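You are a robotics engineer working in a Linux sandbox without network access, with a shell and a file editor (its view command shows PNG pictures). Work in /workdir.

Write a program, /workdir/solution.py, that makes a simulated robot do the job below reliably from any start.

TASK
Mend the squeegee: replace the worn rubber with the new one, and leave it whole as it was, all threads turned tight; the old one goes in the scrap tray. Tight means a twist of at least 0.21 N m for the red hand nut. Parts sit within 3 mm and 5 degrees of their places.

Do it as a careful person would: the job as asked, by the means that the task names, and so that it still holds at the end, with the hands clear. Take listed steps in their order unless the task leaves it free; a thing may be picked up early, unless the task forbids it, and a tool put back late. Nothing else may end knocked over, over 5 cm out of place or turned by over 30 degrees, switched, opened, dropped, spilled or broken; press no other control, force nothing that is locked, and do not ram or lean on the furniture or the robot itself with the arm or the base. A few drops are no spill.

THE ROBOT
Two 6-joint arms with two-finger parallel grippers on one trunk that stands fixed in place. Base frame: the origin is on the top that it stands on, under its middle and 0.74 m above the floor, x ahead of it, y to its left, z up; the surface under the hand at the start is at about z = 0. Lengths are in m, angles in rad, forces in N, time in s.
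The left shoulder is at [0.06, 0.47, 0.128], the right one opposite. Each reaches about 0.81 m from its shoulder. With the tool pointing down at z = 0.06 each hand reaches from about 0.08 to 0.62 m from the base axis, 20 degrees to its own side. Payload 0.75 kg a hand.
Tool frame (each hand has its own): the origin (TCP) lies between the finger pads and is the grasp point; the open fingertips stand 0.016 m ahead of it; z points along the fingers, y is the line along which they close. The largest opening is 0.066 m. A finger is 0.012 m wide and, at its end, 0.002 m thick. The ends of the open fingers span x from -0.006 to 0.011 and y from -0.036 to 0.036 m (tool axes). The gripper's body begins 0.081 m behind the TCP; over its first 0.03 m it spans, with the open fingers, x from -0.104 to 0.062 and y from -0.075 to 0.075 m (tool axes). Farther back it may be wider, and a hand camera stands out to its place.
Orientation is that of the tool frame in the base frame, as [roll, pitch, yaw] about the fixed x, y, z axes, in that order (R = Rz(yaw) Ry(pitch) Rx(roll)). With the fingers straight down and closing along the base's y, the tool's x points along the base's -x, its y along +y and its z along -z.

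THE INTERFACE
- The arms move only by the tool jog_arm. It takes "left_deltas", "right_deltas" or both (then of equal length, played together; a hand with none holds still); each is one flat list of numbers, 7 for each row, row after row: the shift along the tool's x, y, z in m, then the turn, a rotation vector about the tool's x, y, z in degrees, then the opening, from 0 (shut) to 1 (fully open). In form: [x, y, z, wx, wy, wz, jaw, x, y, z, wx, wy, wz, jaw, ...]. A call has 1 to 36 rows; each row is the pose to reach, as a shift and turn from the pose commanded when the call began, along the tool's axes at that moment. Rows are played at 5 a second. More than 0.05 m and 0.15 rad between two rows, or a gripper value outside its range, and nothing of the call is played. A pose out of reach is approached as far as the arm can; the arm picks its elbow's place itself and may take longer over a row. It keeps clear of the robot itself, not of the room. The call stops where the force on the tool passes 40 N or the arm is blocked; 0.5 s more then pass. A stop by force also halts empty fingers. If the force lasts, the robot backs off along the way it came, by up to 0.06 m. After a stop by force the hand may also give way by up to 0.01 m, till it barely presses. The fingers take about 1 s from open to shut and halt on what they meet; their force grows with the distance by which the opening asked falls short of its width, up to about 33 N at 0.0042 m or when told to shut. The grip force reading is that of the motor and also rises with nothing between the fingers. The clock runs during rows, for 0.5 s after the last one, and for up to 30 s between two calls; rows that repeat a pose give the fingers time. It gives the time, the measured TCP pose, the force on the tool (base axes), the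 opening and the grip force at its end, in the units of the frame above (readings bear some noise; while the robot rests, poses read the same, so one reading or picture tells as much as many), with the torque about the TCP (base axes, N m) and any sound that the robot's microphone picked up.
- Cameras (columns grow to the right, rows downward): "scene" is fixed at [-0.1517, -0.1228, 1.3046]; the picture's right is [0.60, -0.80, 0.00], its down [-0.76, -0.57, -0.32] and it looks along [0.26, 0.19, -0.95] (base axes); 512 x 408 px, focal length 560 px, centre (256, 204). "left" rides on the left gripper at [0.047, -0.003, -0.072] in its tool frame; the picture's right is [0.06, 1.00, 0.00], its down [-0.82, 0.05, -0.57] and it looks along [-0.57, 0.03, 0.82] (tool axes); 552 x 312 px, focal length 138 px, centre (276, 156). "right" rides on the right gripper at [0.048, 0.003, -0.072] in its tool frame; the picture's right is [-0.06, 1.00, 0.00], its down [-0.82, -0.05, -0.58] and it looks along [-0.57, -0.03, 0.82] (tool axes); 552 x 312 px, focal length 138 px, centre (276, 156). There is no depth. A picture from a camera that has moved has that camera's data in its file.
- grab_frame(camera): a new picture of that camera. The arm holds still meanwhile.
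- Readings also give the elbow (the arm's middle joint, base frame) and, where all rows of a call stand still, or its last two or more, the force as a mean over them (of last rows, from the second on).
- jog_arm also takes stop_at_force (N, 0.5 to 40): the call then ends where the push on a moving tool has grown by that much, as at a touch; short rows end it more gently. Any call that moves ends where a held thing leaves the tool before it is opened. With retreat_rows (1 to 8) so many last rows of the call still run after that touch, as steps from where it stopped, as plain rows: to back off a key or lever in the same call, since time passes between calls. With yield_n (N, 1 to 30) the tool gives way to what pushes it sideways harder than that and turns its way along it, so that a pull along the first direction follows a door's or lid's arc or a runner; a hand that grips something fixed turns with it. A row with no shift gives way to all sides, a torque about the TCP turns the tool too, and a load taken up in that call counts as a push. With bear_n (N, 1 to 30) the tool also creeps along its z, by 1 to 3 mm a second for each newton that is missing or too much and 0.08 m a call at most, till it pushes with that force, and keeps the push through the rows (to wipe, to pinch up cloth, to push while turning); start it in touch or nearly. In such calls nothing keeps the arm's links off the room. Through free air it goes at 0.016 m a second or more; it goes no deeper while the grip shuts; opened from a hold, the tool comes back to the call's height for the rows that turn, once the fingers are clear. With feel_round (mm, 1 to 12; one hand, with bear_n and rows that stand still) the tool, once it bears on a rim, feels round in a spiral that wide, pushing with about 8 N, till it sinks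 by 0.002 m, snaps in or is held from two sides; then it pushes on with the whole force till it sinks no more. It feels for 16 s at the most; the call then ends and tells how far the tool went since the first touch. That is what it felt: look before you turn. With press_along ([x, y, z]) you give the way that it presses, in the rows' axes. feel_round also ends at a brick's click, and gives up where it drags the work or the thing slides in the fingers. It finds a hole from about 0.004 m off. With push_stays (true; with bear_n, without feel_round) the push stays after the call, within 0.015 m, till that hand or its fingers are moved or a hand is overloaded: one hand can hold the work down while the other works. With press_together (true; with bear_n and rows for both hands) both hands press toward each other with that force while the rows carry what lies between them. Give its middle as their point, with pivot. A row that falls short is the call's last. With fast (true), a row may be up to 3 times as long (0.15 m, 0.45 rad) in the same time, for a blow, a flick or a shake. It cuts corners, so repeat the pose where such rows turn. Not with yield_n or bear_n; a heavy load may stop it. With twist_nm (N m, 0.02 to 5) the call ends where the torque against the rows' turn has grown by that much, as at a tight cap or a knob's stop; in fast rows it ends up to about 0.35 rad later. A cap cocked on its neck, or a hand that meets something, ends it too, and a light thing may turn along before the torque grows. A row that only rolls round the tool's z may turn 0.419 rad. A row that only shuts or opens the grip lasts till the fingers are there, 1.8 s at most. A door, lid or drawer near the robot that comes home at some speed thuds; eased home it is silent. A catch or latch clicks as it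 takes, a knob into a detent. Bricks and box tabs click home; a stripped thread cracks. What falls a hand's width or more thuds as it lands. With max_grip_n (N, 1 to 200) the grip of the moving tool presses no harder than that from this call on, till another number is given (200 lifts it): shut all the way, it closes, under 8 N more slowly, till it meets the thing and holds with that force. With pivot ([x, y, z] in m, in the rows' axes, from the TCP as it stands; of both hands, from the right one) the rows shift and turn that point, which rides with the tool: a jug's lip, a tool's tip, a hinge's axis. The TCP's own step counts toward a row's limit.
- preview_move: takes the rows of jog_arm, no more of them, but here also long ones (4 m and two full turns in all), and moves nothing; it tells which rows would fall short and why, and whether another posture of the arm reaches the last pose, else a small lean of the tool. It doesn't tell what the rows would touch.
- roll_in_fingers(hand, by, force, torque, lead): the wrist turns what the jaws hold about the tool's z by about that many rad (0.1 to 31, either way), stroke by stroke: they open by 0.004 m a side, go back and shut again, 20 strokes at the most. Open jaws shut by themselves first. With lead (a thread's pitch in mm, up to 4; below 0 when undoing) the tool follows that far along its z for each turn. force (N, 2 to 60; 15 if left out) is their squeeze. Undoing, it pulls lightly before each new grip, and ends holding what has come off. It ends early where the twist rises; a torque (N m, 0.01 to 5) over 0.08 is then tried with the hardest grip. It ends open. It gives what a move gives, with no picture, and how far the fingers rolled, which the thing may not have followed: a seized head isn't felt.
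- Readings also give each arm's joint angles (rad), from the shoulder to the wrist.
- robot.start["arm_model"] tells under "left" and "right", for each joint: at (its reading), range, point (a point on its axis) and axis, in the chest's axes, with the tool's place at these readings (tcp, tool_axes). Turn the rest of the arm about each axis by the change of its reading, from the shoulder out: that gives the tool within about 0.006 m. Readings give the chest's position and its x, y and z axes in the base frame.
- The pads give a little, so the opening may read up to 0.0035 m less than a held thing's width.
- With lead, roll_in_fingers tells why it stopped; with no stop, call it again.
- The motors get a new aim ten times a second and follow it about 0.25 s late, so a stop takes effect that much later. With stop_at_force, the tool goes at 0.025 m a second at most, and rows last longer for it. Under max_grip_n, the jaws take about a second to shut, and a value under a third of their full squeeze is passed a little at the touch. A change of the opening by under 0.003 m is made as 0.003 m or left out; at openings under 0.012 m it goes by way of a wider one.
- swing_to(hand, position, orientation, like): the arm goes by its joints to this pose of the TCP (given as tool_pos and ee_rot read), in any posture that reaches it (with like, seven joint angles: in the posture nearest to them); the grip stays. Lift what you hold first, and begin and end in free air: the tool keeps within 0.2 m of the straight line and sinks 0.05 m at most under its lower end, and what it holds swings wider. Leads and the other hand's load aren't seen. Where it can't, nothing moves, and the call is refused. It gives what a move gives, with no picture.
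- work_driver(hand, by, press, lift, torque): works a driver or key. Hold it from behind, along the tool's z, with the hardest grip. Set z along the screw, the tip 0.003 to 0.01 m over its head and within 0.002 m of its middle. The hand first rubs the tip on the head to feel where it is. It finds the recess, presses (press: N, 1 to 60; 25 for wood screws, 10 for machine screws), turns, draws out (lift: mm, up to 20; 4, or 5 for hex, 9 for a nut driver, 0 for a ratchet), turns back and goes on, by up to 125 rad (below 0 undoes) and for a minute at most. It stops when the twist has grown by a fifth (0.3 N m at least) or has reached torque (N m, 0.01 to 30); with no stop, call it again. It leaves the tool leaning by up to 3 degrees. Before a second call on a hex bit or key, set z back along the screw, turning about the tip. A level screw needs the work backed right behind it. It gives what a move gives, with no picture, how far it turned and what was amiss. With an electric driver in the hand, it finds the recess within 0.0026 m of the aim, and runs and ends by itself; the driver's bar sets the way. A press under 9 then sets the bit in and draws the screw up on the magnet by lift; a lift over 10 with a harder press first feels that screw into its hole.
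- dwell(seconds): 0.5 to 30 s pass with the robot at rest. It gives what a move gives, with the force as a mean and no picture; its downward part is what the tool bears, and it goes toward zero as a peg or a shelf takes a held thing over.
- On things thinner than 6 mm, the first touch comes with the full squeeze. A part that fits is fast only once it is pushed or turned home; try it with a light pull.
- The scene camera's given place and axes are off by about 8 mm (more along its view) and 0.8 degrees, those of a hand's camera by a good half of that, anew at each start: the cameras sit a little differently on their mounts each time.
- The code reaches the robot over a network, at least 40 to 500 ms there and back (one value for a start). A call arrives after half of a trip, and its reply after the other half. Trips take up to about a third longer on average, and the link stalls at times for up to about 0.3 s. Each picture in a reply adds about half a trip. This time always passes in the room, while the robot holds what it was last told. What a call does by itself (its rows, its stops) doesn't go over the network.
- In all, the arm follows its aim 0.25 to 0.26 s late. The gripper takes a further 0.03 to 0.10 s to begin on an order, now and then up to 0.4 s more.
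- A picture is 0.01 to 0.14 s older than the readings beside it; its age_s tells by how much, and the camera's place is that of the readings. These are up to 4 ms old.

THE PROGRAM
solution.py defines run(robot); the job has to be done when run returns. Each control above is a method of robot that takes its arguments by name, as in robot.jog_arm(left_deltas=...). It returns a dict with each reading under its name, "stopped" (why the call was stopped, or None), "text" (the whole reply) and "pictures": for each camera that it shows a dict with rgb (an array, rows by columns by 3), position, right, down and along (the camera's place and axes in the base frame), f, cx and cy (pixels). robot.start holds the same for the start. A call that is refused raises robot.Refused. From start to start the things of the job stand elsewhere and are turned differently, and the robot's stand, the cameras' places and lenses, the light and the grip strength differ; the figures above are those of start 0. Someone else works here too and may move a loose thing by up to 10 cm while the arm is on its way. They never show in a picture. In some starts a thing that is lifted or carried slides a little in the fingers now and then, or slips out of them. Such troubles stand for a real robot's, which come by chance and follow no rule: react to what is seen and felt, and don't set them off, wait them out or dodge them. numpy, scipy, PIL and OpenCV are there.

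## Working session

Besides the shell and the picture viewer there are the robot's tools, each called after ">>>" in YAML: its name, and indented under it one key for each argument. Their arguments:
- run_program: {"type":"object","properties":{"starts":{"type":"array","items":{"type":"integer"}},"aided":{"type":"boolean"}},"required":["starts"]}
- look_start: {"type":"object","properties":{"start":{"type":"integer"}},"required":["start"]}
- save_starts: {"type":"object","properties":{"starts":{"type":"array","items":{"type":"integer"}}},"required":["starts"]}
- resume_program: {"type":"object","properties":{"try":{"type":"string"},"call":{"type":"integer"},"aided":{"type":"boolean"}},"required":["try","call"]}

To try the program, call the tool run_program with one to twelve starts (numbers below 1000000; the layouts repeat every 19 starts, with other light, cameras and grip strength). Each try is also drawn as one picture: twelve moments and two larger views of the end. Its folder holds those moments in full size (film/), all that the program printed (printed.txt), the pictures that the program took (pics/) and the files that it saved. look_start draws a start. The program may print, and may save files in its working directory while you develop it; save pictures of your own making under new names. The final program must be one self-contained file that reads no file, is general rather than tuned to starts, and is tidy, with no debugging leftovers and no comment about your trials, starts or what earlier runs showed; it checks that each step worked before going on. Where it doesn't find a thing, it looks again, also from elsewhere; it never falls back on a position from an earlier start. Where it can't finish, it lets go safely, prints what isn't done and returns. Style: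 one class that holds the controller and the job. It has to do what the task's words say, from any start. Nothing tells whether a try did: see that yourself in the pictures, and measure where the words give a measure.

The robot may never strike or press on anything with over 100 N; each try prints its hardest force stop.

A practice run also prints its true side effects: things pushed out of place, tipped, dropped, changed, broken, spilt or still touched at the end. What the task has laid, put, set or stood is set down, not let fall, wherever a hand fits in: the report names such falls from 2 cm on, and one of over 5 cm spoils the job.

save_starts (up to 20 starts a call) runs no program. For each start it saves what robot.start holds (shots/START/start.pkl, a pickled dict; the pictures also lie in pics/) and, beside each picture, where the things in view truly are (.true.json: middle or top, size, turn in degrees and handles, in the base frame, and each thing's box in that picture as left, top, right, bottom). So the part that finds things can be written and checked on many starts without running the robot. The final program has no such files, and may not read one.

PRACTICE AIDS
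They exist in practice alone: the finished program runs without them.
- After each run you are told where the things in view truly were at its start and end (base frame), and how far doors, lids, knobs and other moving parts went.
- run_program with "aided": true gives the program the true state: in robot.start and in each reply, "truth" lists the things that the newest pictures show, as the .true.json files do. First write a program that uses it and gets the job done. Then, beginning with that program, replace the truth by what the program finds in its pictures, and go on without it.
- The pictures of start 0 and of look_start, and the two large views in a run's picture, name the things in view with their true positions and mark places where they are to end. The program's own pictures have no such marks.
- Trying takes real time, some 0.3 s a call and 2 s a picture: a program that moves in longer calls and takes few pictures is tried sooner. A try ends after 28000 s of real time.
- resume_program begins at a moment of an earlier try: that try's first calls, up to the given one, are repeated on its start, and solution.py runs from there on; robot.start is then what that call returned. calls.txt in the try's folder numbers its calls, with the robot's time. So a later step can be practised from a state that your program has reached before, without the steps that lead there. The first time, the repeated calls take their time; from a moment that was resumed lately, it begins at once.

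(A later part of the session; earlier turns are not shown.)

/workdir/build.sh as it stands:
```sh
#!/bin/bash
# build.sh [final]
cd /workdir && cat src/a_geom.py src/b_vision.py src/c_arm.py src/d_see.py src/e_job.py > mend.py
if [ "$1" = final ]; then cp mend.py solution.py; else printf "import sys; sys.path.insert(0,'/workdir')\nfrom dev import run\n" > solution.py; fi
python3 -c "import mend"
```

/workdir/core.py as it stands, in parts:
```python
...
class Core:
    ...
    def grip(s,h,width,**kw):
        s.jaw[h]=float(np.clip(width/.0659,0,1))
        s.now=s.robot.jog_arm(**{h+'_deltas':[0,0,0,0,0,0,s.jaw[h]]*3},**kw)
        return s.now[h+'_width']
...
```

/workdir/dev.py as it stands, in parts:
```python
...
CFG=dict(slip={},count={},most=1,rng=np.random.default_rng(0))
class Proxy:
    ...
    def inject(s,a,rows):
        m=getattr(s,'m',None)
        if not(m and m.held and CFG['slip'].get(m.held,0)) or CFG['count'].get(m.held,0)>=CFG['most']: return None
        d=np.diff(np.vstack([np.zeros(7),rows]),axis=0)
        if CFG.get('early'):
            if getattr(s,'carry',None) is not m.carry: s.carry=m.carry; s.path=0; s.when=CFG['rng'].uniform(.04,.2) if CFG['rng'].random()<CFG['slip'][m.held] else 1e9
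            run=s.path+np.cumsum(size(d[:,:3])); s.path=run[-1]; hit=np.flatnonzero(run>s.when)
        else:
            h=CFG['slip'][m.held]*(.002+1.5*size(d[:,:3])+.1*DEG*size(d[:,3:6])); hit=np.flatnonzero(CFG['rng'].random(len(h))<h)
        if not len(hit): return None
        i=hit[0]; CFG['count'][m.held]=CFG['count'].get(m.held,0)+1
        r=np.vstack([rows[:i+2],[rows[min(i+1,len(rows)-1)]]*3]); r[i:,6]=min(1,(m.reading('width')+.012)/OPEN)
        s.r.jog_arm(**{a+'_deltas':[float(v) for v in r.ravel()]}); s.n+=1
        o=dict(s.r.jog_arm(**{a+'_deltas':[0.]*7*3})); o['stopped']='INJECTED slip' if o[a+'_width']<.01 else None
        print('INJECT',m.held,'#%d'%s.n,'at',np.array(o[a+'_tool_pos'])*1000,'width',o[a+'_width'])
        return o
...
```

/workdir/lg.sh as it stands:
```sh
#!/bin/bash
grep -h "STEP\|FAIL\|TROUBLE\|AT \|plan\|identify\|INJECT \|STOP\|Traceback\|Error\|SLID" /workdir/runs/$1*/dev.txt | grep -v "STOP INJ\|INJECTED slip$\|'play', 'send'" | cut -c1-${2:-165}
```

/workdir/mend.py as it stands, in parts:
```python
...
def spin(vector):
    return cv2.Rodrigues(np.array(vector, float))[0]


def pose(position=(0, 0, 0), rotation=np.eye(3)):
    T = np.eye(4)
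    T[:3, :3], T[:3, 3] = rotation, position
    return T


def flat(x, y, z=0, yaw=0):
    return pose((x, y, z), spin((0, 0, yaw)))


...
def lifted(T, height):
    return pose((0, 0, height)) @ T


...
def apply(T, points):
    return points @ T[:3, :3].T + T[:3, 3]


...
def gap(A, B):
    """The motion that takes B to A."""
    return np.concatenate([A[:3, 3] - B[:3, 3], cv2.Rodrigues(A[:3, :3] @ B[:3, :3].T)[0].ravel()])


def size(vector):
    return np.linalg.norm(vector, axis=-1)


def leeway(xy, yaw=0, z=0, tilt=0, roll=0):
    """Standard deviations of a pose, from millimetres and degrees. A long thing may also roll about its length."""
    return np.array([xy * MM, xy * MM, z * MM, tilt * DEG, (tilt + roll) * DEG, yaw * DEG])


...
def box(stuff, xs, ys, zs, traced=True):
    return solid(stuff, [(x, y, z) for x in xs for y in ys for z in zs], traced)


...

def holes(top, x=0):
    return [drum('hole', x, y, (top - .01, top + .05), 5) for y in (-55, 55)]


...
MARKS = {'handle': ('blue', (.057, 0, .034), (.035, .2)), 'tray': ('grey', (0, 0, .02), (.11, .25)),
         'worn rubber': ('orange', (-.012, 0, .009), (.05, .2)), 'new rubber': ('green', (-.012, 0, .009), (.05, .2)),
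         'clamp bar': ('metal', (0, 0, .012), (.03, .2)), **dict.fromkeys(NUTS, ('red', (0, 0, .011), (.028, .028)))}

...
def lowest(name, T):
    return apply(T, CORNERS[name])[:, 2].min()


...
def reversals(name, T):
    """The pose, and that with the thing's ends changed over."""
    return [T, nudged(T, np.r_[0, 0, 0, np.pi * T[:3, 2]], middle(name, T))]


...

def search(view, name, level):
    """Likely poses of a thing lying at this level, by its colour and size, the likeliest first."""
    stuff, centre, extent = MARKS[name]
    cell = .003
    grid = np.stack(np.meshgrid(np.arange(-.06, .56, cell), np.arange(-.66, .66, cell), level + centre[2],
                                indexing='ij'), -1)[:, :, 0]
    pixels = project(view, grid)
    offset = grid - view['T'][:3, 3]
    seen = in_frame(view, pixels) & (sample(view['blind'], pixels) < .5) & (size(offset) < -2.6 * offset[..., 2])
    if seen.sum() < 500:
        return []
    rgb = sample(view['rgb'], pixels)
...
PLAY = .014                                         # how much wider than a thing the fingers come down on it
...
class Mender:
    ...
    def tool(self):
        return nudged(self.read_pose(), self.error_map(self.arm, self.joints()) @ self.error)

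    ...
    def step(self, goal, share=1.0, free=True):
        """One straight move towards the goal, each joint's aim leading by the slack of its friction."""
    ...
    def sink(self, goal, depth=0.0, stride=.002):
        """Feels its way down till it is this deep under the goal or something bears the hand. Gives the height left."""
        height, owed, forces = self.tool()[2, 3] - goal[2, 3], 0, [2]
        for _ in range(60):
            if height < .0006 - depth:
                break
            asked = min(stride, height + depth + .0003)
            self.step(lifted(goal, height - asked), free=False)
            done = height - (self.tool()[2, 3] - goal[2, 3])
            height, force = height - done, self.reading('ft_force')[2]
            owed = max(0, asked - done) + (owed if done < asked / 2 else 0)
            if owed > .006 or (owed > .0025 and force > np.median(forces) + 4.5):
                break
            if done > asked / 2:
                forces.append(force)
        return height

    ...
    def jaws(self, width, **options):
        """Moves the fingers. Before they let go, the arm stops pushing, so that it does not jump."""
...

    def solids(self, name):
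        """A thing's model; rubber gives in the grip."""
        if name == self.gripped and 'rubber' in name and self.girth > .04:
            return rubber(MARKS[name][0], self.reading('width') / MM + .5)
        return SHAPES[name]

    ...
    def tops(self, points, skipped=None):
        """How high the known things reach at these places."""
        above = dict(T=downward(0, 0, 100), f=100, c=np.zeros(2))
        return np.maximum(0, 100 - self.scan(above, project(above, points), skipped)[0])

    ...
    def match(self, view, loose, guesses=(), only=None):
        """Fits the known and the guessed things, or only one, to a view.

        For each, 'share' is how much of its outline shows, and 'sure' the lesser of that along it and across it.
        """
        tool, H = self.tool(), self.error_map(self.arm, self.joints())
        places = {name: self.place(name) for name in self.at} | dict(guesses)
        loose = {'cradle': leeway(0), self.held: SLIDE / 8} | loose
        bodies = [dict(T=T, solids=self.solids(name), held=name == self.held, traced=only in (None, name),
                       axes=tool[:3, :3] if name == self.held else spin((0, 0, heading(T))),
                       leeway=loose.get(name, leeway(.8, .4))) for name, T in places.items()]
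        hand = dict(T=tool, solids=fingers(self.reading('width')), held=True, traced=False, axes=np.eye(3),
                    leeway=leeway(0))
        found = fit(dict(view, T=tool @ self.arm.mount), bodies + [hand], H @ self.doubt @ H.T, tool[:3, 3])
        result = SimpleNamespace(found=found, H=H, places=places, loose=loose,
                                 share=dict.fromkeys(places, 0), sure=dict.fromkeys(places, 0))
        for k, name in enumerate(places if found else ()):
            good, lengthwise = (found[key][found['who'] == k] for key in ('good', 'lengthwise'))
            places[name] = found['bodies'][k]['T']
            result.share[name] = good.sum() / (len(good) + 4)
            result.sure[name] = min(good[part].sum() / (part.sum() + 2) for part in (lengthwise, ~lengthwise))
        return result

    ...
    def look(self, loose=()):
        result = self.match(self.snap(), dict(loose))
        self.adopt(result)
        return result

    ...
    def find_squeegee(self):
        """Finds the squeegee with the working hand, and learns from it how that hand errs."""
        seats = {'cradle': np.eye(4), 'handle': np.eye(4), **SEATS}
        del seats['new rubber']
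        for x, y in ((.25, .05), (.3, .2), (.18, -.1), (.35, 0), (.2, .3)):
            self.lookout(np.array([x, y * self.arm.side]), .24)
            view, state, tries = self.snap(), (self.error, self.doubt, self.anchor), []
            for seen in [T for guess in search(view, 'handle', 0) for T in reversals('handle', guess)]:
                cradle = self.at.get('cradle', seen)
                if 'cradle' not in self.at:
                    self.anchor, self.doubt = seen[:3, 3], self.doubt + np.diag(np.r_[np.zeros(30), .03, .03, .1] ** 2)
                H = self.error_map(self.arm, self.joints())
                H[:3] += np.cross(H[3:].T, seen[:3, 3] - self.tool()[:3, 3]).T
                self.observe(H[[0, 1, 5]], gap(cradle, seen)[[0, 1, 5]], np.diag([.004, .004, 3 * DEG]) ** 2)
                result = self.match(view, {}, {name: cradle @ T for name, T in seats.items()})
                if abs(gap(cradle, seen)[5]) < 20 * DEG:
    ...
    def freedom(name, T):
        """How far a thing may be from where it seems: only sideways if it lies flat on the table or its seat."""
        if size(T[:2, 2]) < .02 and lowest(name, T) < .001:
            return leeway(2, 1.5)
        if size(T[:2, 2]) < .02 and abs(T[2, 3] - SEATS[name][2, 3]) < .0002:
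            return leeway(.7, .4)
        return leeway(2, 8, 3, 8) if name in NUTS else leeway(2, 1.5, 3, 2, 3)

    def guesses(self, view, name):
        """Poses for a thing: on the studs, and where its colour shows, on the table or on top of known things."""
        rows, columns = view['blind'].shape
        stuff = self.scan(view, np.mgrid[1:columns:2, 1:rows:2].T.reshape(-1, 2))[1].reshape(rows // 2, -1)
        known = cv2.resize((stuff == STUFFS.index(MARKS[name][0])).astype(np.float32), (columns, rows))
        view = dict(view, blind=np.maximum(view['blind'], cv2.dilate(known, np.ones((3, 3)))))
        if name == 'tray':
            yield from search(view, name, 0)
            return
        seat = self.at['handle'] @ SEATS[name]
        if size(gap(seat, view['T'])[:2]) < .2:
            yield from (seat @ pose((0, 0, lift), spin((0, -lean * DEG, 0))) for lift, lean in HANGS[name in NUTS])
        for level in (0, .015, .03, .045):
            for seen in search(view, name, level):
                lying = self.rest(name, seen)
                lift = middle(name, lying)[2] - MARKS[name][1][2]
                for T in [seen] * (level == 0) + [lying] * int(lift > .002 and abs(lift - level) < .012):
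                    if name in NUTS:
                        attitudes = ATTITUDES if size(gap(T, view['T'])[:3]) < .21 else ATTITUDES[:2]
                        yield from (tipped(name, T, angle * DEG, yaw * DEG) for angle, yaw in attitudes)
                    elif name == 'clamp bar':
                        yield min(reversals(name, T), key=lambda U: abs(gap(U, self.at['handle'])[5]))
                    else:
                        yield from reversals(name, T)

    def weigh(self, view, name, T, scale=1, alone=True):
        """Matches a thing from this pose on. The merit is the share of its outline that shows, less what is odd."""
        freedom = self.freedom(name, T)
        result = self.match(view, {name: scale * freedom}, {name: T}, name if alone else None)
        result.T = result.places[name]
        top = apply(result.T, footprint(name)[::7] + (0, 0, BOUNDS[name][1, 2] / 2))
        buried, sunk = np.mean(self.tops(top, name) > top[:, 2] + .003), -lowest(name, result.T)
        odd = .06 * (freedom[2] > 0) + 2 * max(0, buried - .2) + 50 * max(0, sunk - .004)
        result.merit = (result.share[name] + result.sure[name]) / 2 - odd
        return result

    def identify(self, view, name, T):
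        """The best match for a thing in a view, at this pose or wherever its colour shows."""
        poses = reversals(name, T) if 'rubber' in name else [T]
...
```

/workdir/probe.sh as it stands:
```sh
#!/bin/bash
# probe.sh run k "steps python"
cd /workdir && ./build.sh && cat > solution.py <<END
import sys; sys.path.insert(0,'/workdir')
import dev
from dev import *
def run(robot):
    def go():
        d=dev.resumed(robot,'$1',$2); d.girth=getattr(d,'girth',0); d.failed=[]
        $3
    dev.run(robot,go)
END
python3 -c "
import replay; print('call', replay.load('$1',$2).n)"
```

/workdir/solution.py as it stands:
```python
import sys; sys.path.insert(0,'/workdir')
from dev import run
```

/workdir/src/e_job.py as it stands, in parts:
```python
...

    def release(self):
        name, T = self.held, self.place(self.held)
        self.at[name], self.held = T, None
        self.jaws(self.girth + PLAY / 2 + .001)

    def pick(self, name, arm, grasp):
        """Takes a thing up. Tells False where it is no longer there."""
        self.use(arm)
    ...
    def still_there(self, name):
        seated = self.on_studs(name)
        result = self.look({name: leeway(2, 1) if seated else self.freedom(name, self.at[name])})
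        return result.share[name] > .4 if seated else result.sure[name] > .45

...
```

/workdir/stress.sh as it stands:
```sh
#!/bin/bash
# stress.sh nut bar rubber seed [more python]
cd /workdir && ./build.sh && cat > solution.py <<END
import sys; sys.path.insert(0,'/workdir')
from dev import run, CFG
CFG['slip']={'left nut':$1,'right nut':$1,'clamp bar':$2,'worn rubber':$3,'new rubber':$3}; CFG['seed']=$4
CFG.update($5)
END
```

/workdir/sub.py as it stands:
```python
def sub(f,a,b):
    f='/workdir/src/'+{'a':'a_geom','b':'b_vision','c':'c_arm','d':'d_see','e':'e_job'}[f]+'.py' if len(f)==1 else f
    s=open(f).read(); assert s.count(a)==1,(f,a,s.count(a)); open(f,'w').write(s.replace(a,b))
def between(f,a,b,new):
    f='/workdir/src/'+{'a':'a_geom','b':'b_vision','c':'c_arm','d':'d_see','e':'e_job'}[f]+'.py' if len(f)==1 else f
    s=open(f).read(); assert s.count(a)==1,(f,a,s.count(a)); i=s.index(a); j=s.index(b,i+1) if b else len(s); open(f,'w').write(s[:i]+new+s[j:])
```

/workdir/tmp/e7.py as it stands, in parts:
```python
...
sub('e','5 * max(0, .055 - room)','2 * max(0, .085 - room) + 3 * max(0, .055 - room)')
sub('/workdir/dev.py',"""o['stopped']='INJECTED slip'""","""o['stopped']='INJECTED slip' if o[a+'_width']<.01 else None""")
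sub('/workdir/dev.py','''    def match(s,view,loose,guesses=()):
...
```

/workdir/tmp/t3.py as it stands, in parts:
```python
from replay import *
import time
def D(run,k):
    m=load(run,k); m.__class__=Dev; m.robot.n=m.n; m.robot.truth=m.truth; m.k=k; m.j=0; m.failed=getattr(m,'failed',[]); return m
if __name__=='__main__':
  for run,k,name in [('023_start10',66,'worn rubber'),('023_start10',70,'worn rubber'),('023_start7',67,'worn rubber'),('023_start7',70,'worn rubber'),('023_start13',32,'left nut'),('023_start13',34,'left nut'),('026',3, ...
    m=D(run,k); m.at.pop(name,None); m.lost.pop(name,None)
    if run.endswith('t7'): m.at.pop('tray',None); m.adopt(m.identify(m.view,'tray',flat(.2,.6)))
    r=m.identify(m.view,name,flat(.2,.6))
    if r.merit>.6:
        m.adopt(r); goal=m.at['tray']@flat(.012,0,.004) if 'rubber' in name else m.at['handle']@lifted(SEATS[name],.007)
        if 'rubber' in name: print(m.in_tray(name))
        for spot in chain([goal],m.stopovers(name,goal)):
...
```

```bash
cd /workdir && python3 replay.py 1.2 2 044_start312:63:raw 044_start312:64:raw 044_start312:69:raw 044_start312:74:raw; sed -n '/^#25[0-9] /,/^#262 /p' runs/044_start312/trace.txt | cut -c1-170; cat tmp/t4.py tmp/t7.py
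```

```text
#250 t=504.4 r step<take<pick rows 2 [ 0.9 -4.6 -6. ] [-0.  -0.4  0.3] jaw 0.00 -> [277.2 -96.1  61.3] [179.    1.7 -88.3] F[-1.3, -0.5, -8.8] M[0.05, -0.11, -0.08] w29.2
#251 t=505.6 r step<take<pick rows 2 [-2.8  4.1 -5.2] [ 0.3  0.  -0.2] jaw 0.00 -> [277.2 -95.6  66.8] [179.    1.7 -88.4] F[0.1, -0.1, -7.8] M[0.1, -0.06, 0.07] w29.2 q[
#253 t=508.6 r step<take<pick rows 2 [-0.3  0.8 -4.8] [ 0.1 -0.1 -0. ] jaw 0.00 -> [277.  -94.6  73. ] [179.4   2.3 -88.5] F[2.7, 2.7, -7.2] M[0.11, 0.01, 0.05] w29.2 q[1
#254 t=509.9 r step<take<pick rows 2 [ 0.7  0.7 -3.6] [-0.3  0.5 -0.5] jaw 0.00 -> [275.7 -96.5  75.1] [179.    1.6 -88.5] F[1.3, 0.0, -8.6] M[0.11, 0.01, -0.12] w29.2 q[
#256 t=512.7 r step<take<pick rows 2 [-1.2 -0.6 -6.4] [ 0.1 -0.2 -0.2] jaw 0.00 -> [276.5 -96.2  82. ] [179.2   1.5 -88. ] F[-0.3, -0.1, -7.6] M[0.13, 0.03, -0.12] w29.2 
#257 t=514.0 r step<take<pick rows 2 [ 1.4 -3.3 -4.7] [-0.1 -0.4  1.3] jaw 0.00 -> [276.6 -95.   86.5] [179.1   1.7 -88.3] F[-0.6, 0.6, -8.1] M[0.03, -0.13, 0.15] w29.2 q
#259 t=516.8 r step<rise<take rows 2 [-0.2  0.2 -6. ] [-0.  0. -0.] jaw 0.00 -> [276.5 -95.6  93. ] [179.1   1.7 -88.3] F[-0.2, 0.4, -8.2] M[0.01, -0.12, 0.1] w29.2 q[1.0
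#260 t=518.9 r step<travel<put rows 7 [ 59.3 147.3   6.2] [-0.9  0.9 -0.5] jaw 0.00 -> [ 209.3 -121.6   94.9] [179.5   2.4 -89.5] F[1.3, 2.5, -0.2] M[-0.08, 0.15, -0.1] w
#261 t=520.5 r jaws<let_go<persist rows 3 [0. 0. 0.] [0. 0. 0.] jaw 0.18 -> [ 209.6 -121.8   94.8] [179.6   2.4 -89.5] F[0.2, -0.5, -1.1] M[0.11, 0.04, 0.05] w12.0 q[1.15
#262 t=521.8 r step<rise<let_go rows 2 [ -2.9  -0.9 -11.7] [ 0.4 -0.8 -0.1] jaw 0.18 -> [ 208.8 -123.6   98.7] [179.4   2.1 -89.5] F[0.1, -0.1, -5.6] M[0.05, -0.1, -0.02]
import sys; sys.path.insert(0,'/workdir'); sys.path.insert(0,'/workdir/tmp')
from t3 import *
for a in sys.argv[1:]:
    run,k,name=a.split(':'); name=[x for x in SHAPES if x.startswith(name)][0]
    m=D(run,int(k)); T=m.lost.get(name,m.at.get(name,flat(.2,.6))); m.at.pop(name,None); print(a,end=' ')
    r=m.identify(m.view,name,T)
import sys; sys.path.insert(0,'/workdir'); sys.path.insert(0,'/workdir/tmp')
from t3 import *
for a in sys.argv[1:]:
    run,k,name=a.split(':'); name=[x for x in SHAPES if x.startswith(name)][0]
    m=D(run,int(k)); T=m.lost.pop(name,m.at.get(name,flat(.2,.6))); m.at.pop(name,None); print(a,end=' '); m.girth=0; m.failed=[]
    r=m.identify(m.view,name,T); m.adopt(r); print(m.hooked(name))
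    goal=m.at['tray']@flat(.012,0,.004) if 'worn' in name else m.at['handle']@lifted(SEATS[name],.007*(name in NUTS))
    for spot in chain([goal],m.stopovers(name,[[m.nearest_arm(goal[:3,3])],m.arms])):
        a,g=m.plan(name,spot)
        if a: print('girth',girth(name,g),'tool tilt',180-tilt(m.at[name]@g)/DEG); break
```

View /workdir/tmp/v.png

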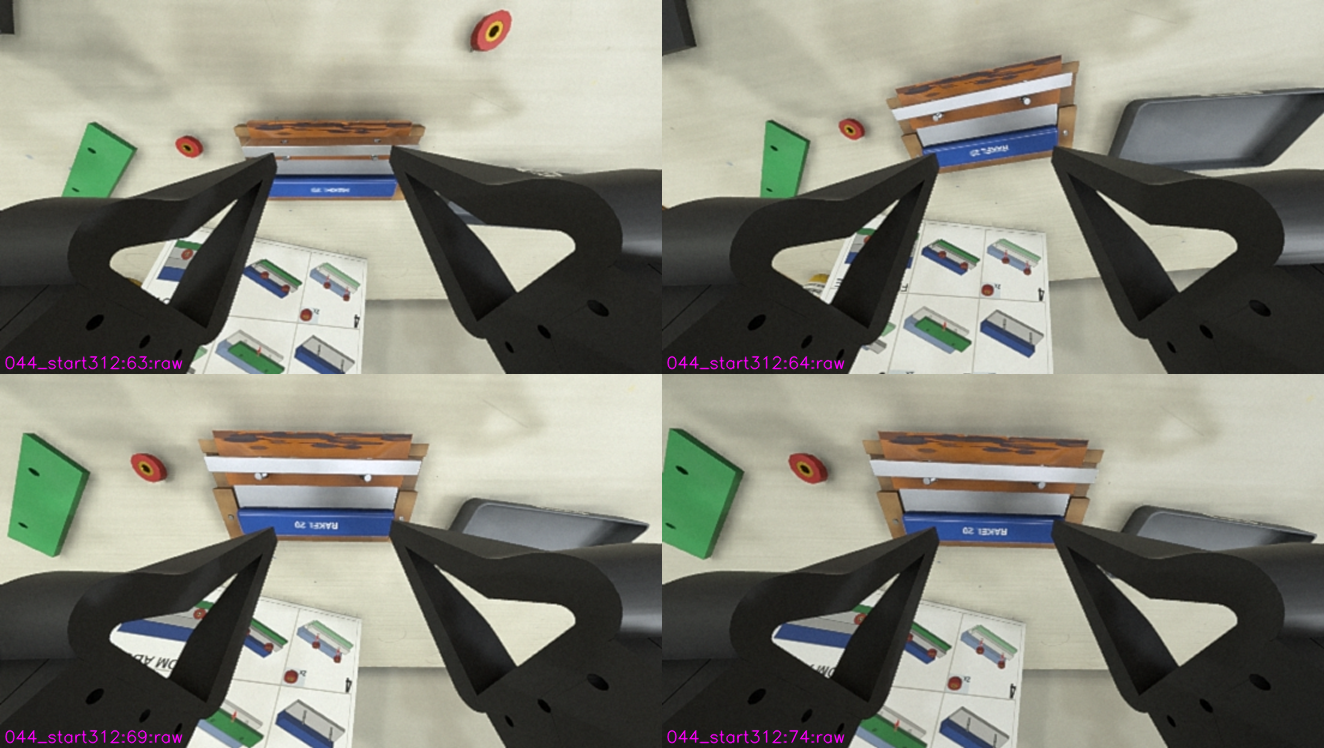

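```bash
cd /workdir && python3 - <<'E'
from sub import *
sub('a',"""def holes(top, x=0):""","""@cache
def bar_on_edge(side):
    \"\"\"The clamp bar with this narrow side up; its broad faces then mirror the table.\"\"\"
    return [box('metal', (side * 14.95, side * 15), (-100, 100), (0, 12)),
            box('mirror', (-side * 15, side * 14.95), (-100, 100), (0, 12), False)]


def holes(top, x=0):""")
sub('b','''def search(view, name, level):
    """Likely poses of a thing lying at this level, by its colour and size, the likeliest first."""
    stuff, centre, extent = MARKS[name]
''','''def search(view, mark, level):
    """Likely poses of a thing lying at this level, by the colour and size of its top face, the likeliest first."""
    stuff, centre, extent = mark
''')
sub('d',"search(view, 'handle', 0)","search(view, MARKS['handle'], 0)")
sub('d',"yield from search(view, name, 0)","yield from search(view, MARKS[name], 0)")
sub('d',"for seen in search(view, name, level):","for seen in search(view, MARKS[name], level):")
sub('a',"""'clamp bar': ('metal', (0, 0, .012), (.03, .2)), **dict""","""'clamp bar': ('metal', (0, 0, .012), (.03, .2)), 'bar on edge': ('metal', (0, 0, .03), (.012, .2)),
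         **dict""")
sub('d',"""    def solids(self, name):
        \"\"\"A thing's model; rubber gives in the grip.\"\"\"
""","""    def solids(self, name, T):
        \"\"\"A thing's model at this pose; rubber gives in the grip.\"\"\"
        if name == 'clamp bar' and abs(T[2, 0]) > .7:
            return bar_on_edge(np.sign(T[2, 0]))
""")
sub('d',"solids=self.solids(name),","solids=self.solids(name, T),")
sub('d',"""        if size(T[:2, 2]) < .02 and lowest(name, T) < .001:
""","""        if (size(T[:2, 2]) < .02 and lowest(name, T) < .001) or (name == 'clamp bar' and size(T[:2, 0]) < .02):
""")
sub('d',"""                        yield from reversals(name, T)

""","""                        yield from reversals(name, T)
        if name == 'clamp bar':
            yield from self.edge_guesses(view)

    def edge_guesses(self, view):
        \"\"\"Poses for the bar standing on a narrow side, having toppled away from the studs.\"\"\"
        handle, spine = self.at['handle'], np.outer(np.linspace(-.1, .1, 21), (0, 1, 0))
        for level in (0, .02, .029):
            for seen in search(view, MARKS['bar on edge'], level):
                T = min(seen, seen @ flat(0, 0, 0, np.pi), key=lambda U: abs(gap(U, handle)[5]))
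                floor, away = np.median(self.tops(apply(T, spine), 'clamp bar')), np.sign(gap(T, handle)[:3] @ T[:3, 0])
                if abs(floor - level) < .01:
                    yield lifted(T, floor - level) @ pose((-away * .006, 0, .015), spin((0, away * np.pi / 2, 0)))

""")
sub('e',"""        self.jaws(self.girth + PLAY / 2 + .001)
""","""        self.jaws(self.girth + PLAY / 2 + .001)
        if self.girth < .02:
            self.step(self.tool() @ pose((0, 0, -.02)))
""")
sub('e',"""    def release(self):
""","""    def release(self):
        \"\"\"Lets go. From a thing held by its faces the fingers draw straight back, so that it can fall over.\"\"\"
""")
E
./build.sh; cat tmp/t3.py; python3 tmp/t4.py 044_start312:{63,64,65,69,70,72,74,77,81}:clamp
```

```text
from replay import *
import time
def D(run,k):
    m=load(run,k); m.__class__=Dev; m.robot.n=m.n; m.robot.truth=m.truth; m.k=k; m.j=0; m.failed=getattr(m,'failed',[]); return m
if __name__=='__main__':
  for run,k,name in [('023_start10',66,'worn rubber'),('023_start10',70,'worn rubber'),('023_start7',67,'worn rubber'),('023_start7',70,'worn rubber'),('023_start13',32,'left nut'),('023_start13',34,'left nut'),('026',3,'left nut'),('026',2,'left nut'),('026',1,'left nut')]:
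    m=D(run,k); m.at.pop(name,None); m.lost.pop(name,None)
    if run.endswith('t7'): m.at.pop('tray',None); m.adopt(m.identify(m.view,'tray',flat(.2,.6)))
    r=m.identify(m.view,name,flat(.2,.6))
    if r.merit>.6:
        m.adopt(r); goal=m.at['tray']@flat(.012,0,.004) if 'rubber' in name else m.at['handle']@lifted(SEATS[name],.007)
        if 'rubber' in name: print(m.in_tray(name))
        for spot in chain([goal],m.stopovers(name,goal)):
            a,g=m.plan(name,spot)
            if a: break
044_start312:63:clamp   #265 v063 r identify clamp bar merit 0.81 (0.95/0.67) fits 15 5s [265.5 -99.4  44. ] yaw 0 tilt 90 | true [266. -99.  44.] yaw 1 tilt 90
044_start312:64:clamp   #267 v064 r identify clamp bar merit 0.87 (0.93/0.80) fits 20 5s [265.5 -99.5  44. ] yaw 1 tilt 90 | true [266. -99.  44.] yaw 1 tilt 90
044_start312:65:clamp   #269 v065 r identify clamp bar merit 0.82 (0.96/0.67) fits 19 6s [265.7 -99.4  44. ] yaw 0 tilt 90 | true [266. -99.  44.] yaw 1 tilt 90
044_start312:69:clamp   #292 v069 r identify clamp bar merit 0.83 (0.94/0.71) fits 17 5s [269.5 -98.6  44. ] yaw -0 tilt 90 | true [271. -98.  44.] yaw 0 tilt 90
044_start312:70:clamp   #294 v070 r identify clamp bar merit 0.84 (0.97/0.83) fits 18 5s [267.  -97.8  46.9] yaw 0 tilt 81 | true [271. -98.  44.] yaw 0 tilt 90
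044_start312:72:clamp   #301 v072 r identify clamp bar merit 0.88 (0.94/0.82) fits 17 5s [270.2 -98.5  44. ] yaw -0 tilt 90 | true [271. -98.  44.] yaw 0 tilt 90
044_start312:74:clamp   #305 v074 r identify clamp bar merit 0.86 (0.96/0.75) fits 19 6s [270.3 -98.4  44. ] yaw -0 tilt 90 | true [271. -98.  44.] yaw 0 tilt 90
044_start312:77:clamp   #315 v077 r identify clamp bar merit 0.89 (0.95/0.83) fits 14 6s [270.5 -98.5  44. ] yaw -0 tilt 90 | true [271. -98.  44.] yaw 0 tilt 90
044_start312:81:clamp   #337 v081 r identify clamp bar merit 0.88 (0.96/0.80) fits 18 6s [270.5 -92.9  44. ] yaw -0 tilt 90 | true [271. -93.  44.] yaw 0 tilt 90
```

```bash
cd /workdir && ./probe.sh 044_start312 63 "d.persist(d.take_off,'clamp bar'); d.persist(d.scrap,'worn rubber'); d.persist(d.put_on,'new rubber'); d.persist(d.put_on,'clamp bar'); d.persist(d.withdraw)"
```

```text
call 265
```

>>> resume_program:
  try: "044_start312"
  call: 265
  aided: true

```text
start 312: the program ran to its end; ended at 916 s after 229 calls; force stops 0; side effects: none; picture: runs/045_start312/film.png
truly, at the start (base frame, m): new rubber middle [0.331, -0.478, 0.005], turned 129.0 degrees; clamp bar middle [0.28, -0.1, 0.035], turned -90.0 degrees; red hand nut middle [0.28, -0.045, 0.049], turned -90.0 degrees; red hand nut middle [0.28, -0.155, 0.049], turned -90.0 degrees; worn rubber middle [0.268, -0.1, 0.025], turned -90.0 degrees; scrap tray top [0.376, 0.221, 0.004], turned -96.0 degrees; squeegee handle middle [0.31, -0.1, 0.032], turned -90.0 degrees; scrap tray middle [0.376, 0.221, 0.015], turned -96.0 degrees; leaflet middle [0.601, -0.238, 0.133], turned -109.0 degrees
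truly, at the end (base frame, m): new rubber middle [0.269, -0.099, 0.025], turned -90.0 degrees; clamp bar middle [0.28, -0.099, 0.035], turned -90.0 degrees; red hand nut middle [0.16, 0.061, 0.008], turned -70.0 degrees; red hand nut middle [0.281, -0.298, 0.008], turned -106.0 degrees; worn rubber middle [0.377, 0.222, 0.009], turned 84.0 degrees; scrap tray top [0.378, 0.219, 0.004], turned -96.0 degrees; scrap tray middle [0.378, 0.219, 0.015], turned -96.0 degrees; squeegee handle middle [0.31, -0.099, 0.032], turned -90.0 degrees; leaflet middle [0.601, -0.238, 0.133], turned -109.0 degrees
injected {} twists [] slips 1
```

```bash
cd /workdir && ./lg.sh 045 175 | head -24; for s in 324 330; do ./lg.sh 044_start$s 175 | sed -n '/STEP scrap/,/STEP put_on new/p' | grep -v " tray" | head -24; done; grep -B8 "FAIL" runs/044_start330/dev.txt | cut -c1-170
```

```text
#265 t=528 STEP take_off clamp bar
  #267 v064 r identify clamp bar merit 0.77 (0.94/0.60) fits 21 5s [265.1 -99.4  44. ] yaw 1 tilt 90 | true [266. -99.  44.] yaw 1 tilt 90
  #269 v065 r identify clamp bar merit 0.85 (0.96/0.75) fits 2 0s [265.5 -98.9  44. ] yaw 1 tilt 90 | true [266. -99.  44.] yaw 1 tilt 90
  AT clamp bar [265.5 -98.9  44. ] yaw 1 tilt 90 | true [266. -99.  44.] yaw 1 tilt 90
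  #271 v066 r identify clamp bar merit 0.88 (0.97/0.80) fits 2 1s [265.6 -98.8  44. ] yaw 0 tilt 90 | true [266. -99.  44.] yaw 1 tilt 90
  AT clamp bar [265.6 -98.8  44. ] yaw 0 tilt 90 | true [266. -99.  44.] yaw 1 tilt 90
  plan clamp bar to [ 140. -160.    0.] tilt 0 None 0.0s
  plan clamp bar to [ 140. -160.    0.] tilt 0 None 0.0s
  plan clamp bar to [140. -60.   0.] tilt 0 None 0.0s
  plan clamp bar to [ 130.2 -160.    12.3] tilt 55 None 0.0s
  plan clamp bar to [131.1 -64.2  12.3] tilt 55 None 0.0s
  plan clamp bar to [ 149.8 -160.    12.3] tilt 55 right tip [1. 0. 6.] yaw 90 lean -0 0.2s
  #319 v077 r identify clamp bar merit 0.95 (0.96/0.94) fits 9 2s [ 157.5 -158.3    6. ] yaw 1 tilt 0 | true [ 159. -159.    6.] yaw 1 tilt 0
  AT clamp bar [ 157.5 -158.3    6. ] yaw 1 tilt 0 | true [ 159. -159.    6.] yaw 1 tilt 0
  plan clamp bar to [ 140. -160.    0.] tilt 0 right tip [ 0. -0.  2.] yaw 91 lean 0 0.0s
  #335 STOP stopped in row 4 (right hand): the held thing left the tool; the commanded pose is now the measured one
TROUBLE take off clamp bar: the clamp bar slipped out of the fingers
#337 t=651 STEP take_off clamp bar
  #340 v082 r identify clamp bar merit 0.96 (0.97/0.94) fits 9 2s [ 156.6 -163.2    6. ] yaw 1 tilt 0 | true [ 158. -164.    6.] yaw 1 tilt 0
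  #342 v083 r identify clamp bar merit 0.95 (0.96/0.94) fits 2 0s [ 156.6 -163.2    6. ] yaw 1 tilt 0 | true [ 158. -164.    6.] yaw 1 tilt 0
  AT clamp bar [ 156.6 -163.2    6. ] yaw 1 tilt 0 | true [ 158. -164.    6.] yaw 1 tilt 0
  AT clamp bar [ 156.6 -163.2    6. ] yaw 1 tilt 0 | true [ 158. -164.    6.] yaw 1 tilt 0
#342 t=661 STEP scrap worn rubber
  #345 v084 l identify tray merit 0.97 (0.98/0.97) fits 2 1s [376.7 220.7  15. ] yaw 174 tilt 0 | true [376. 221.  15.] yaw -6 tilt 0
#291 t=484 STEP scrap worn rubber
  plan worn rubber to [248.7 225.3   4. ] tilt 0 left tip [-12.   0.   2.] yaw -89 lean -0 0.5s
  #324 STOP stopped in row 2 (left hand): the held thing left the tool; the commanded pose is now the measured one
TROUBLE scrap worn rubber: the worn rubber slipped out of the fingers
#326 t=533 STEP scrap worn rubber
  #333 v078 r identify worn rubber merit 0.87 (0.94/0.93) fits 6 8s [216.3 -53.3  45.5] yaw 1 tilt 20 | true [217. -52.  46.] yaw 0 tilt 19
  #335 v079 r identify worn rubber merit 0.88 (0.94/0.93) fits 3 2s [216.3 -53.6  45.9] yaw 1 tilt 19 | true [217. -52.  46.] yaw 0 tilt 19
  AT worn rubber [216.3 -53.6  45.9] yaw 1 tilt 19 | true [217. -52.  46.] yaw 0 tilt 19
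  #337 v080 r identify worn rubber merit 0.89 (0.95/0.95) fits 3 2s [216.1 -53.5  46.2] yaw 1 tilt 20 | true [217. -52.  46.] yaw 0 tilt 19
  AT worn rubber [216.1 -53.5  46.2] yaw 1 tilt 20 | true [217. -52.  46.] yaw 0 tilt 19
  plan worn rubber to [248.8 225.5   4. ] tilt 0 left tip [-12.   0.   2.] yaw -89 lean -0 0.7s
  #353 t=581 FAIL ['scrap', 'fetch', 'pick'] 
TROUBLE scrap worn rubber: the fingers met something beside the worn rubber
#354 t=582 STEP scrap worn rubber
  #362 v084 r identify worn rubber merit 0.88 (0.94/0.93) fits 3 3s [216.6 -54.2  46.1] yaw 1 tilt 21 | true [217. -52.  46.] yaw 0 tilt 19
  AT worn rubber [216.6 -54.2  46.1] yaw 1 tilt 21 | true [217. -52.  46.] yaw 0 tilt 19
  #364 v085 r identify worn rubber merit 0.90 (0.97/0.95) fits 3 1s [216.3 -53.9  46.2] yaw 1 tilt 22 | true [217. -52.  46.] yaw 0 tilt 19
  AT worn rubber [216.3 -53.9  46.2] yaw 1 tilt 22 | true [217. -52.  46.] yaw 0 tilt 19
  plan worn rubber to [248.4 225.5   4. ] tilt 0 left tip [-12.  25.   2.] yaw -89 lean -1 1.9s
  #421 v095 l identify worn rubber merit 0.90 (0.96/0.96) fits 3 2s [236.8 224.5  10.9] yaw 8 tilt 0 | true [243. 225.   9.] yaw 7 tilt 0
  AT worn rubber [236.8 224.5  10.9] yaw 8 tilt 0 | true [243. 225.   9.] yaw 7 tilt 0
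  AT worn rubber [236.8 224.5  10.9] yaw 8 tilt 0 | true [243. 225.   9.] yaw 7 tilt 0
#421 t=676 STEP put_on new rubber
#252 t=428 STEP scrap worn rubber
  plan worn rubber to [187.5 177.1   4. ] tilt 0 left tip [-12.    0.    3.3] yaw 89 lean 12 2.7s
  #266 t=454 FAIL ['scrap', 'fetch', 'pick'] 
TROUBLE scrap worn rubber: the fingers met something beside the worn rubber
#267 t=456 STEP scrap worn rubber
  plan worn rubber to [187.6 176.8   4. ] tilt 0 left tip [-12.    0.    3.3] yaw -91 lean -12 5.1s
  #329 v077 l identify worn rubber merit 0.76 (0.89/0.76) fits 3 2s [198.4 175.7  11.7] yaw -7 tilt 1 | true [197. 173.   9.] yaw -6 tilt 0
  AT worn rubber [198.4 175.7  11.7] yaw -7 tilt 1 | true [197. 173.   9.] yaw -6 tilt 0
  AT worn rubber [198.4 175.7  11.7] yaw -7 tilt 1 | true [197. 173.   9.] yaw -6 tilt 0
#329 t=538 STEP put_on new rubber
  AT clamp bar [  60.6 -199.2    6. ] yaw 0 tilt 0 | true [  65. -202.   13.] yaw 1 tilt 1
#252 t=428 STEP scrap worn rubber
  #256 v061 l identify tray merit 0.97 (0.97/0.96) fits 2 1s [199.5 175.8  15. ] yaw 174 tilt 0 | true [198. 174.  15.] yaw -5 tilt 0
  AT tray [199.5 175.8  15. ] yaw 174 tilt 0 | true [198. 174.  15.] yaw -5 tilt 0
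  plan worn rubber to [187.5 177.1   4. ] tilt 0 left tip [-12.    0.    3.3] yaw 89 lean 12 2.7s
  #260 v062.1 l still_there [-0.  -1.1 -0.1] [ 0.   0.1 -0.1] crade 0.95/0.93 hande 0.86/0.85 wornr 0.92/0.87 clamr 0.95/0.83 new r 0.96/0.82 trayy 0.70/0.41
  #265 v063.1 l still_there [ 0.1 -0.5 -0.1] [-0.2  0.  -0.1] crade 0.95/0.94 hande 0.89/0.85 wornr 0.94/0.89 clamr 0.93/0.84 new r 0.96/0.80 trayy 0.48/0.05
  #266 sink left 23.4 [-0.9 -1.4 23.4] [-0.8  0.2  0. ] [-2.3, 3.8, 1.5]
  #266 t=454 FAIL ['scrap', 'fetch', 'pick'] 
```

```bash
cd /workdir && awk -F'[# ]' '$2>=261 && $2<=267' runs/044_start330/trace.txt | cut -c1-290; awk -F'[# ]' '$2>=345 && $2<=354' runs/044_start324/trace.txt | cut -c1-180; grep -B4 "#353 t=581 FAIL" runs/044_start324/dev.txt | cut -c1-170
```

```text
#261 t=449.1 l jaws<pick<fetch rows 3 [0. 0. 0.] [0. 0. 0.] jaw 0.97 -> [272.  -96.4  85.5] [-179.2  -11.1  -91.2] F[-7.2, 19.2, -2.0] M[-0.08, -0.11, -0.03] w66.0 q[1.192, 0.873, 0.0, 0.677, 0.063, 1.408, 2.738] lead[ 3.3  8.6 -4.9  2.5  0.8  4.7] 
#262 t=450.3 l step<settle<pick rows 3 [-6.1  4.4 20.2] [ 0.9  1.  -0.2] jaw 0.97 -> [268.2 -94.4  51.6] [-178.9  -11.2  -91. ] F[9.1, -21.3, -0.2] M[0.09, 0.1, -0.09] w66.0 q[1.199, 0.859, 0.0, 0.817, 0.059, 1.278, 2.74] lead[ 2.8  5.4  1.2 -2.2 -4.1  5.9] 
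#263 t=451.5 l step<settle<pick rows 2 [ 0.7 -0.2 -3.9] [ 0.2  0.3 -0.1] jaw 0.97 -> [268.2 -94.   55.6] [-178.6  -11.2  -90.9] F[8.9, -20.2, -1.1] M[0.1, 0.0, -0.13] w66.0 q[1.201, 0.85, 0.0, 0.82, 0.052, 1.281, 2.745] lead[ 3.5 -9.   6.  -2.5 -1.5  5. ] 
#264 t=452.5 l step<settle<pick rows 2 [-0.4 -2.6 -1.3] [-0.2  0.4 -0.4] jaw 0.97 -> [268.3 -94.1  57.6] [-178.5  -11.7  -90.6] F[9.4, -21.6, -0.6] M[0.14, 0.02, -0.12] w66.0 q[1.201, 0.841, 0.0, 0.833, 0.054, 1.269, 2.752] lead[ 2.4 -9.  11.8 -2.5 -3.8  5. ] 
#266 t=454.4 l step<sink<pick rows 2 [-0.9 -0.3 11.9] [-0.3 -0.6  0.5] jaw 0.97 -> [267.5 -95.8  58.8] [-178.7  -12.2  -90.8] F[-2.3, 3.8, 1.5] M[0.17, 0.0, 0.1] w66.0 q[1.201, 0.84, 0.0, 0.831, 0.061, 1.265, 2.745] lead[-3.9 -9.   6.   3.8 -1.5 -0.9] 
#267 t=455.7 l step<rise<let_go rows 3 [ 10.5  -1.6 -46. ] [ 0.6  1.5 -0.6] jaw 0.97 -> [266.8 -93.9  87.6] [-178.7  -12.   -90.6] F[1.2, -0.2, -6.6] M[-0.15, -0.01, -0.1] w66.0 q[1.201, 0.822, 0.0, 0.768, 0.058, 1.347, 2.754] lead[-3.7 19.5 -6.9 -3.8  0.5 -3.9] 
#345 t=572.1 l step<settle<pick rows 2 [ 0.1 -0.4 -0.9] [ 0.  -0.3 -0.2] jaw 0.97 -> [209.3 -64.5  77.5] [153.    4.2  88.5] F[2.8, -14.9, -1.4] M[0.04, 0.05, -0.05] w66.0 q[1.457,
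#346 t=573.0 l step<settle<pick rows 2 [ 0.1 -0.4 -0.8] [ 0.  -0.3 -0.2] jaw 0.97 -> [209.4 -64.4  78.4] [152.9   4.8  88.7] F[2.3, -15.2, -2.0] M[0.13, 0.06, -0.01] w66.0 q[1.457,
#347 t=574.0 l step<settle<pick rows 2 [-1.9  0.6 -2.4] [ 0.  -0.2  0.3] jaw 0.97 -> [209.  -64.2  79.5] [152.9   4.9  88.7] F[1.6, -7.4, -4.3] M[-0.11, -0.08, 0.05] w66.0 q[1.459,
#348 t=575.0 l step<settle<pick rows 2 [ 1.7 -5.3  9. ] [0.2 1.  0.6] jaw 0.97 -> [208.2 -64.3  80. ] [153.1   4.7  88.7] F[-1.3, 10.7, 0.3] M[-0.09, 0.11, 0.12] w66.0 q[1.459, 0.6
#349 t=576.0 l step<settle<pick rows 2 [ 1.9 -1.3  3.1] [-0.1  0.3  0.4] jaw 0.97 -> [208.3 -65.6  80.1] [153.    4.9  88.3] F[-0.1, -1.8, 2.1] M[0.07, 0.06, 0.15] w66.0 q[1.459, 0
#350 t=577.0 l step<settle<pick rows 2 [ 1.3 -0.6  1. ] [-0.   0.3 -0.2] jaw 0.97 -> [207.9 -63.7  76. ] [153.1   4.6  88.3] F[0.1, 0.2, 2.5] M[-0.05, 0.05, -0.11] w66.0 q[1.459, 0
#352 t=579.6 l step<sink<pick rows 5 [-2.7 -0.2  3.1] [-6.1  3.1 -0.5] jaw 0.97 -> [206.8 -63.3  75.7] [147.1   1.9  89.9] F[-0.8, 13.2, 4.0] M[0.06, 0.18, -0.1] w65.9 q[1.499, 0.7
#353 t=580.6 l step<sink<pick rows 2 [-0.9  1.5  7.4] [ 0.2  0.3 -0.6] jaw 0.97 -> [206.9 -63.8  75.5] [147.    1.8  90.1] F[-5.1, 21.7, 9.6] M[0.12, 0.51, -0.24] w65.8 q[1.499, 0.
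#354 t=582.0 l step<rise<let_go rows 4 [ -1.3  30.9 -46.5] [-0.4 -1.8 -1. ] jaw 0.97 -> [210.6 -65.7 108. ] [146.7   2.3  90.8] F[-0.5, -1.5, -5.3] M[-0.11, -0.07, 0.04] w66.0 q[1.
  plan worn rubber to [248.8 225.5   4. ] tilt 0 left tip [-12.   0.   2.] yaw -89 lean -0 0.7s
  #342 v081.1 l still_there [0.3 0.2 1.2] [-0.1  0.   0.1] crade 0.84/0.84 hande 0.97/0.89 clamr 0.93/0.85 right 0.79/0.77 new r 0.95/0.83 wornr 0.84/0.76
  #351 v082.1 l still_there [ 0.1 -0.   0.5] [-0.1  0.1 -0. ] crade 0.33/0.00 hande 0.89/0.85 clamr 0.93/0.88 right 0.82/0.82 new r 0.94/0.80 wornr 0.64/0.57
  #353 sink left 22.1 [-1.6  0.9 22.1] [ 0.1 -0.2 -0.2] [-5.1, 21.7, 9.6]
  #353 t=581 FAIL ['scrap', 'fetch', 'pick'] 
```

```bash
cd /workdir && python3 - <<'E'
from sub import *
sub('c',"owed = max(0, asked - done) + (owed if done < asked / 2 else 0)","owed = np.clip(asked - done, 0, asked) + (owed if done < asked / 2 else 0)")
sub('e',"""        result = self.look({name: leeway(2, 1) if seated else self.freedom(name, self.at[name])})
""","""        freedom = leeway(2, 1) if seated else self.freedom(name, self.at[name]) * (1, 1, 1, .5, .5, 1)
        result = self.look({name: freedom})
""")
sub('/workdir/dev.py',"uniform(.04,.2)","uniform(*CFG.get('span',(.04,.2)))")
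E
grep -h "held thing left" runs/0[34]*/dev.txt | wc -l; for f in runs/03[12]*/ runs/04[024]*/; do for n in $(grep "held thing left" $f/dev.txt | sed 's/ *#\([0-9]*\).*/\1/'); do echo -n "$(basename $f) "; grep "^#$n " $f/trace.txt | cut -c1-110; grep "^  #$n STOP" $f/dev.txt | cut -c1-32; done; done | paste - - | cut -c1-170; ./stress.sh 0 1 1 11 "early=1,short=1,most=2,span=(.04,.1)"
```

```text
12
040_start302 #356 t=557.8 r step<travel<put rows 16 [-1.3 -2.5 -0. ] [ 1.1 -0.6 81.5] jaw 0.00 -> [ 244.3 -247.8   92.4] [1	  #356 STOP stopped in row 8 (ri
040_start309 #235 t=411.6 r step<take<pick rows 2 [-2.4  3.4 -4.8] [ 0.3 -0.   0.1] jaw 0.00 -> [ 287.  -100.4   65.9] [-17	  #235 STOP stopped in row 2 (ri
044_start312 #260 t=518.9 r step<travel<put rows 7 [ 59.3 147.3   6.2] [-0.9  0.9 -0.5] jaw 0.00 -> [ 209.3 -121.6   94.9] 	  #260 STOP stopped in row 4 (ri
044_start324 #324 t=530.3 l step<take<pick rows 2 [-0.5  4.6 -6.6] [-0.1 -0.4  0.2] jaw 0.00 -> [213.5 -63.6  88.3] [177.7 	  #324 STOP stopped in row 2 (le
```

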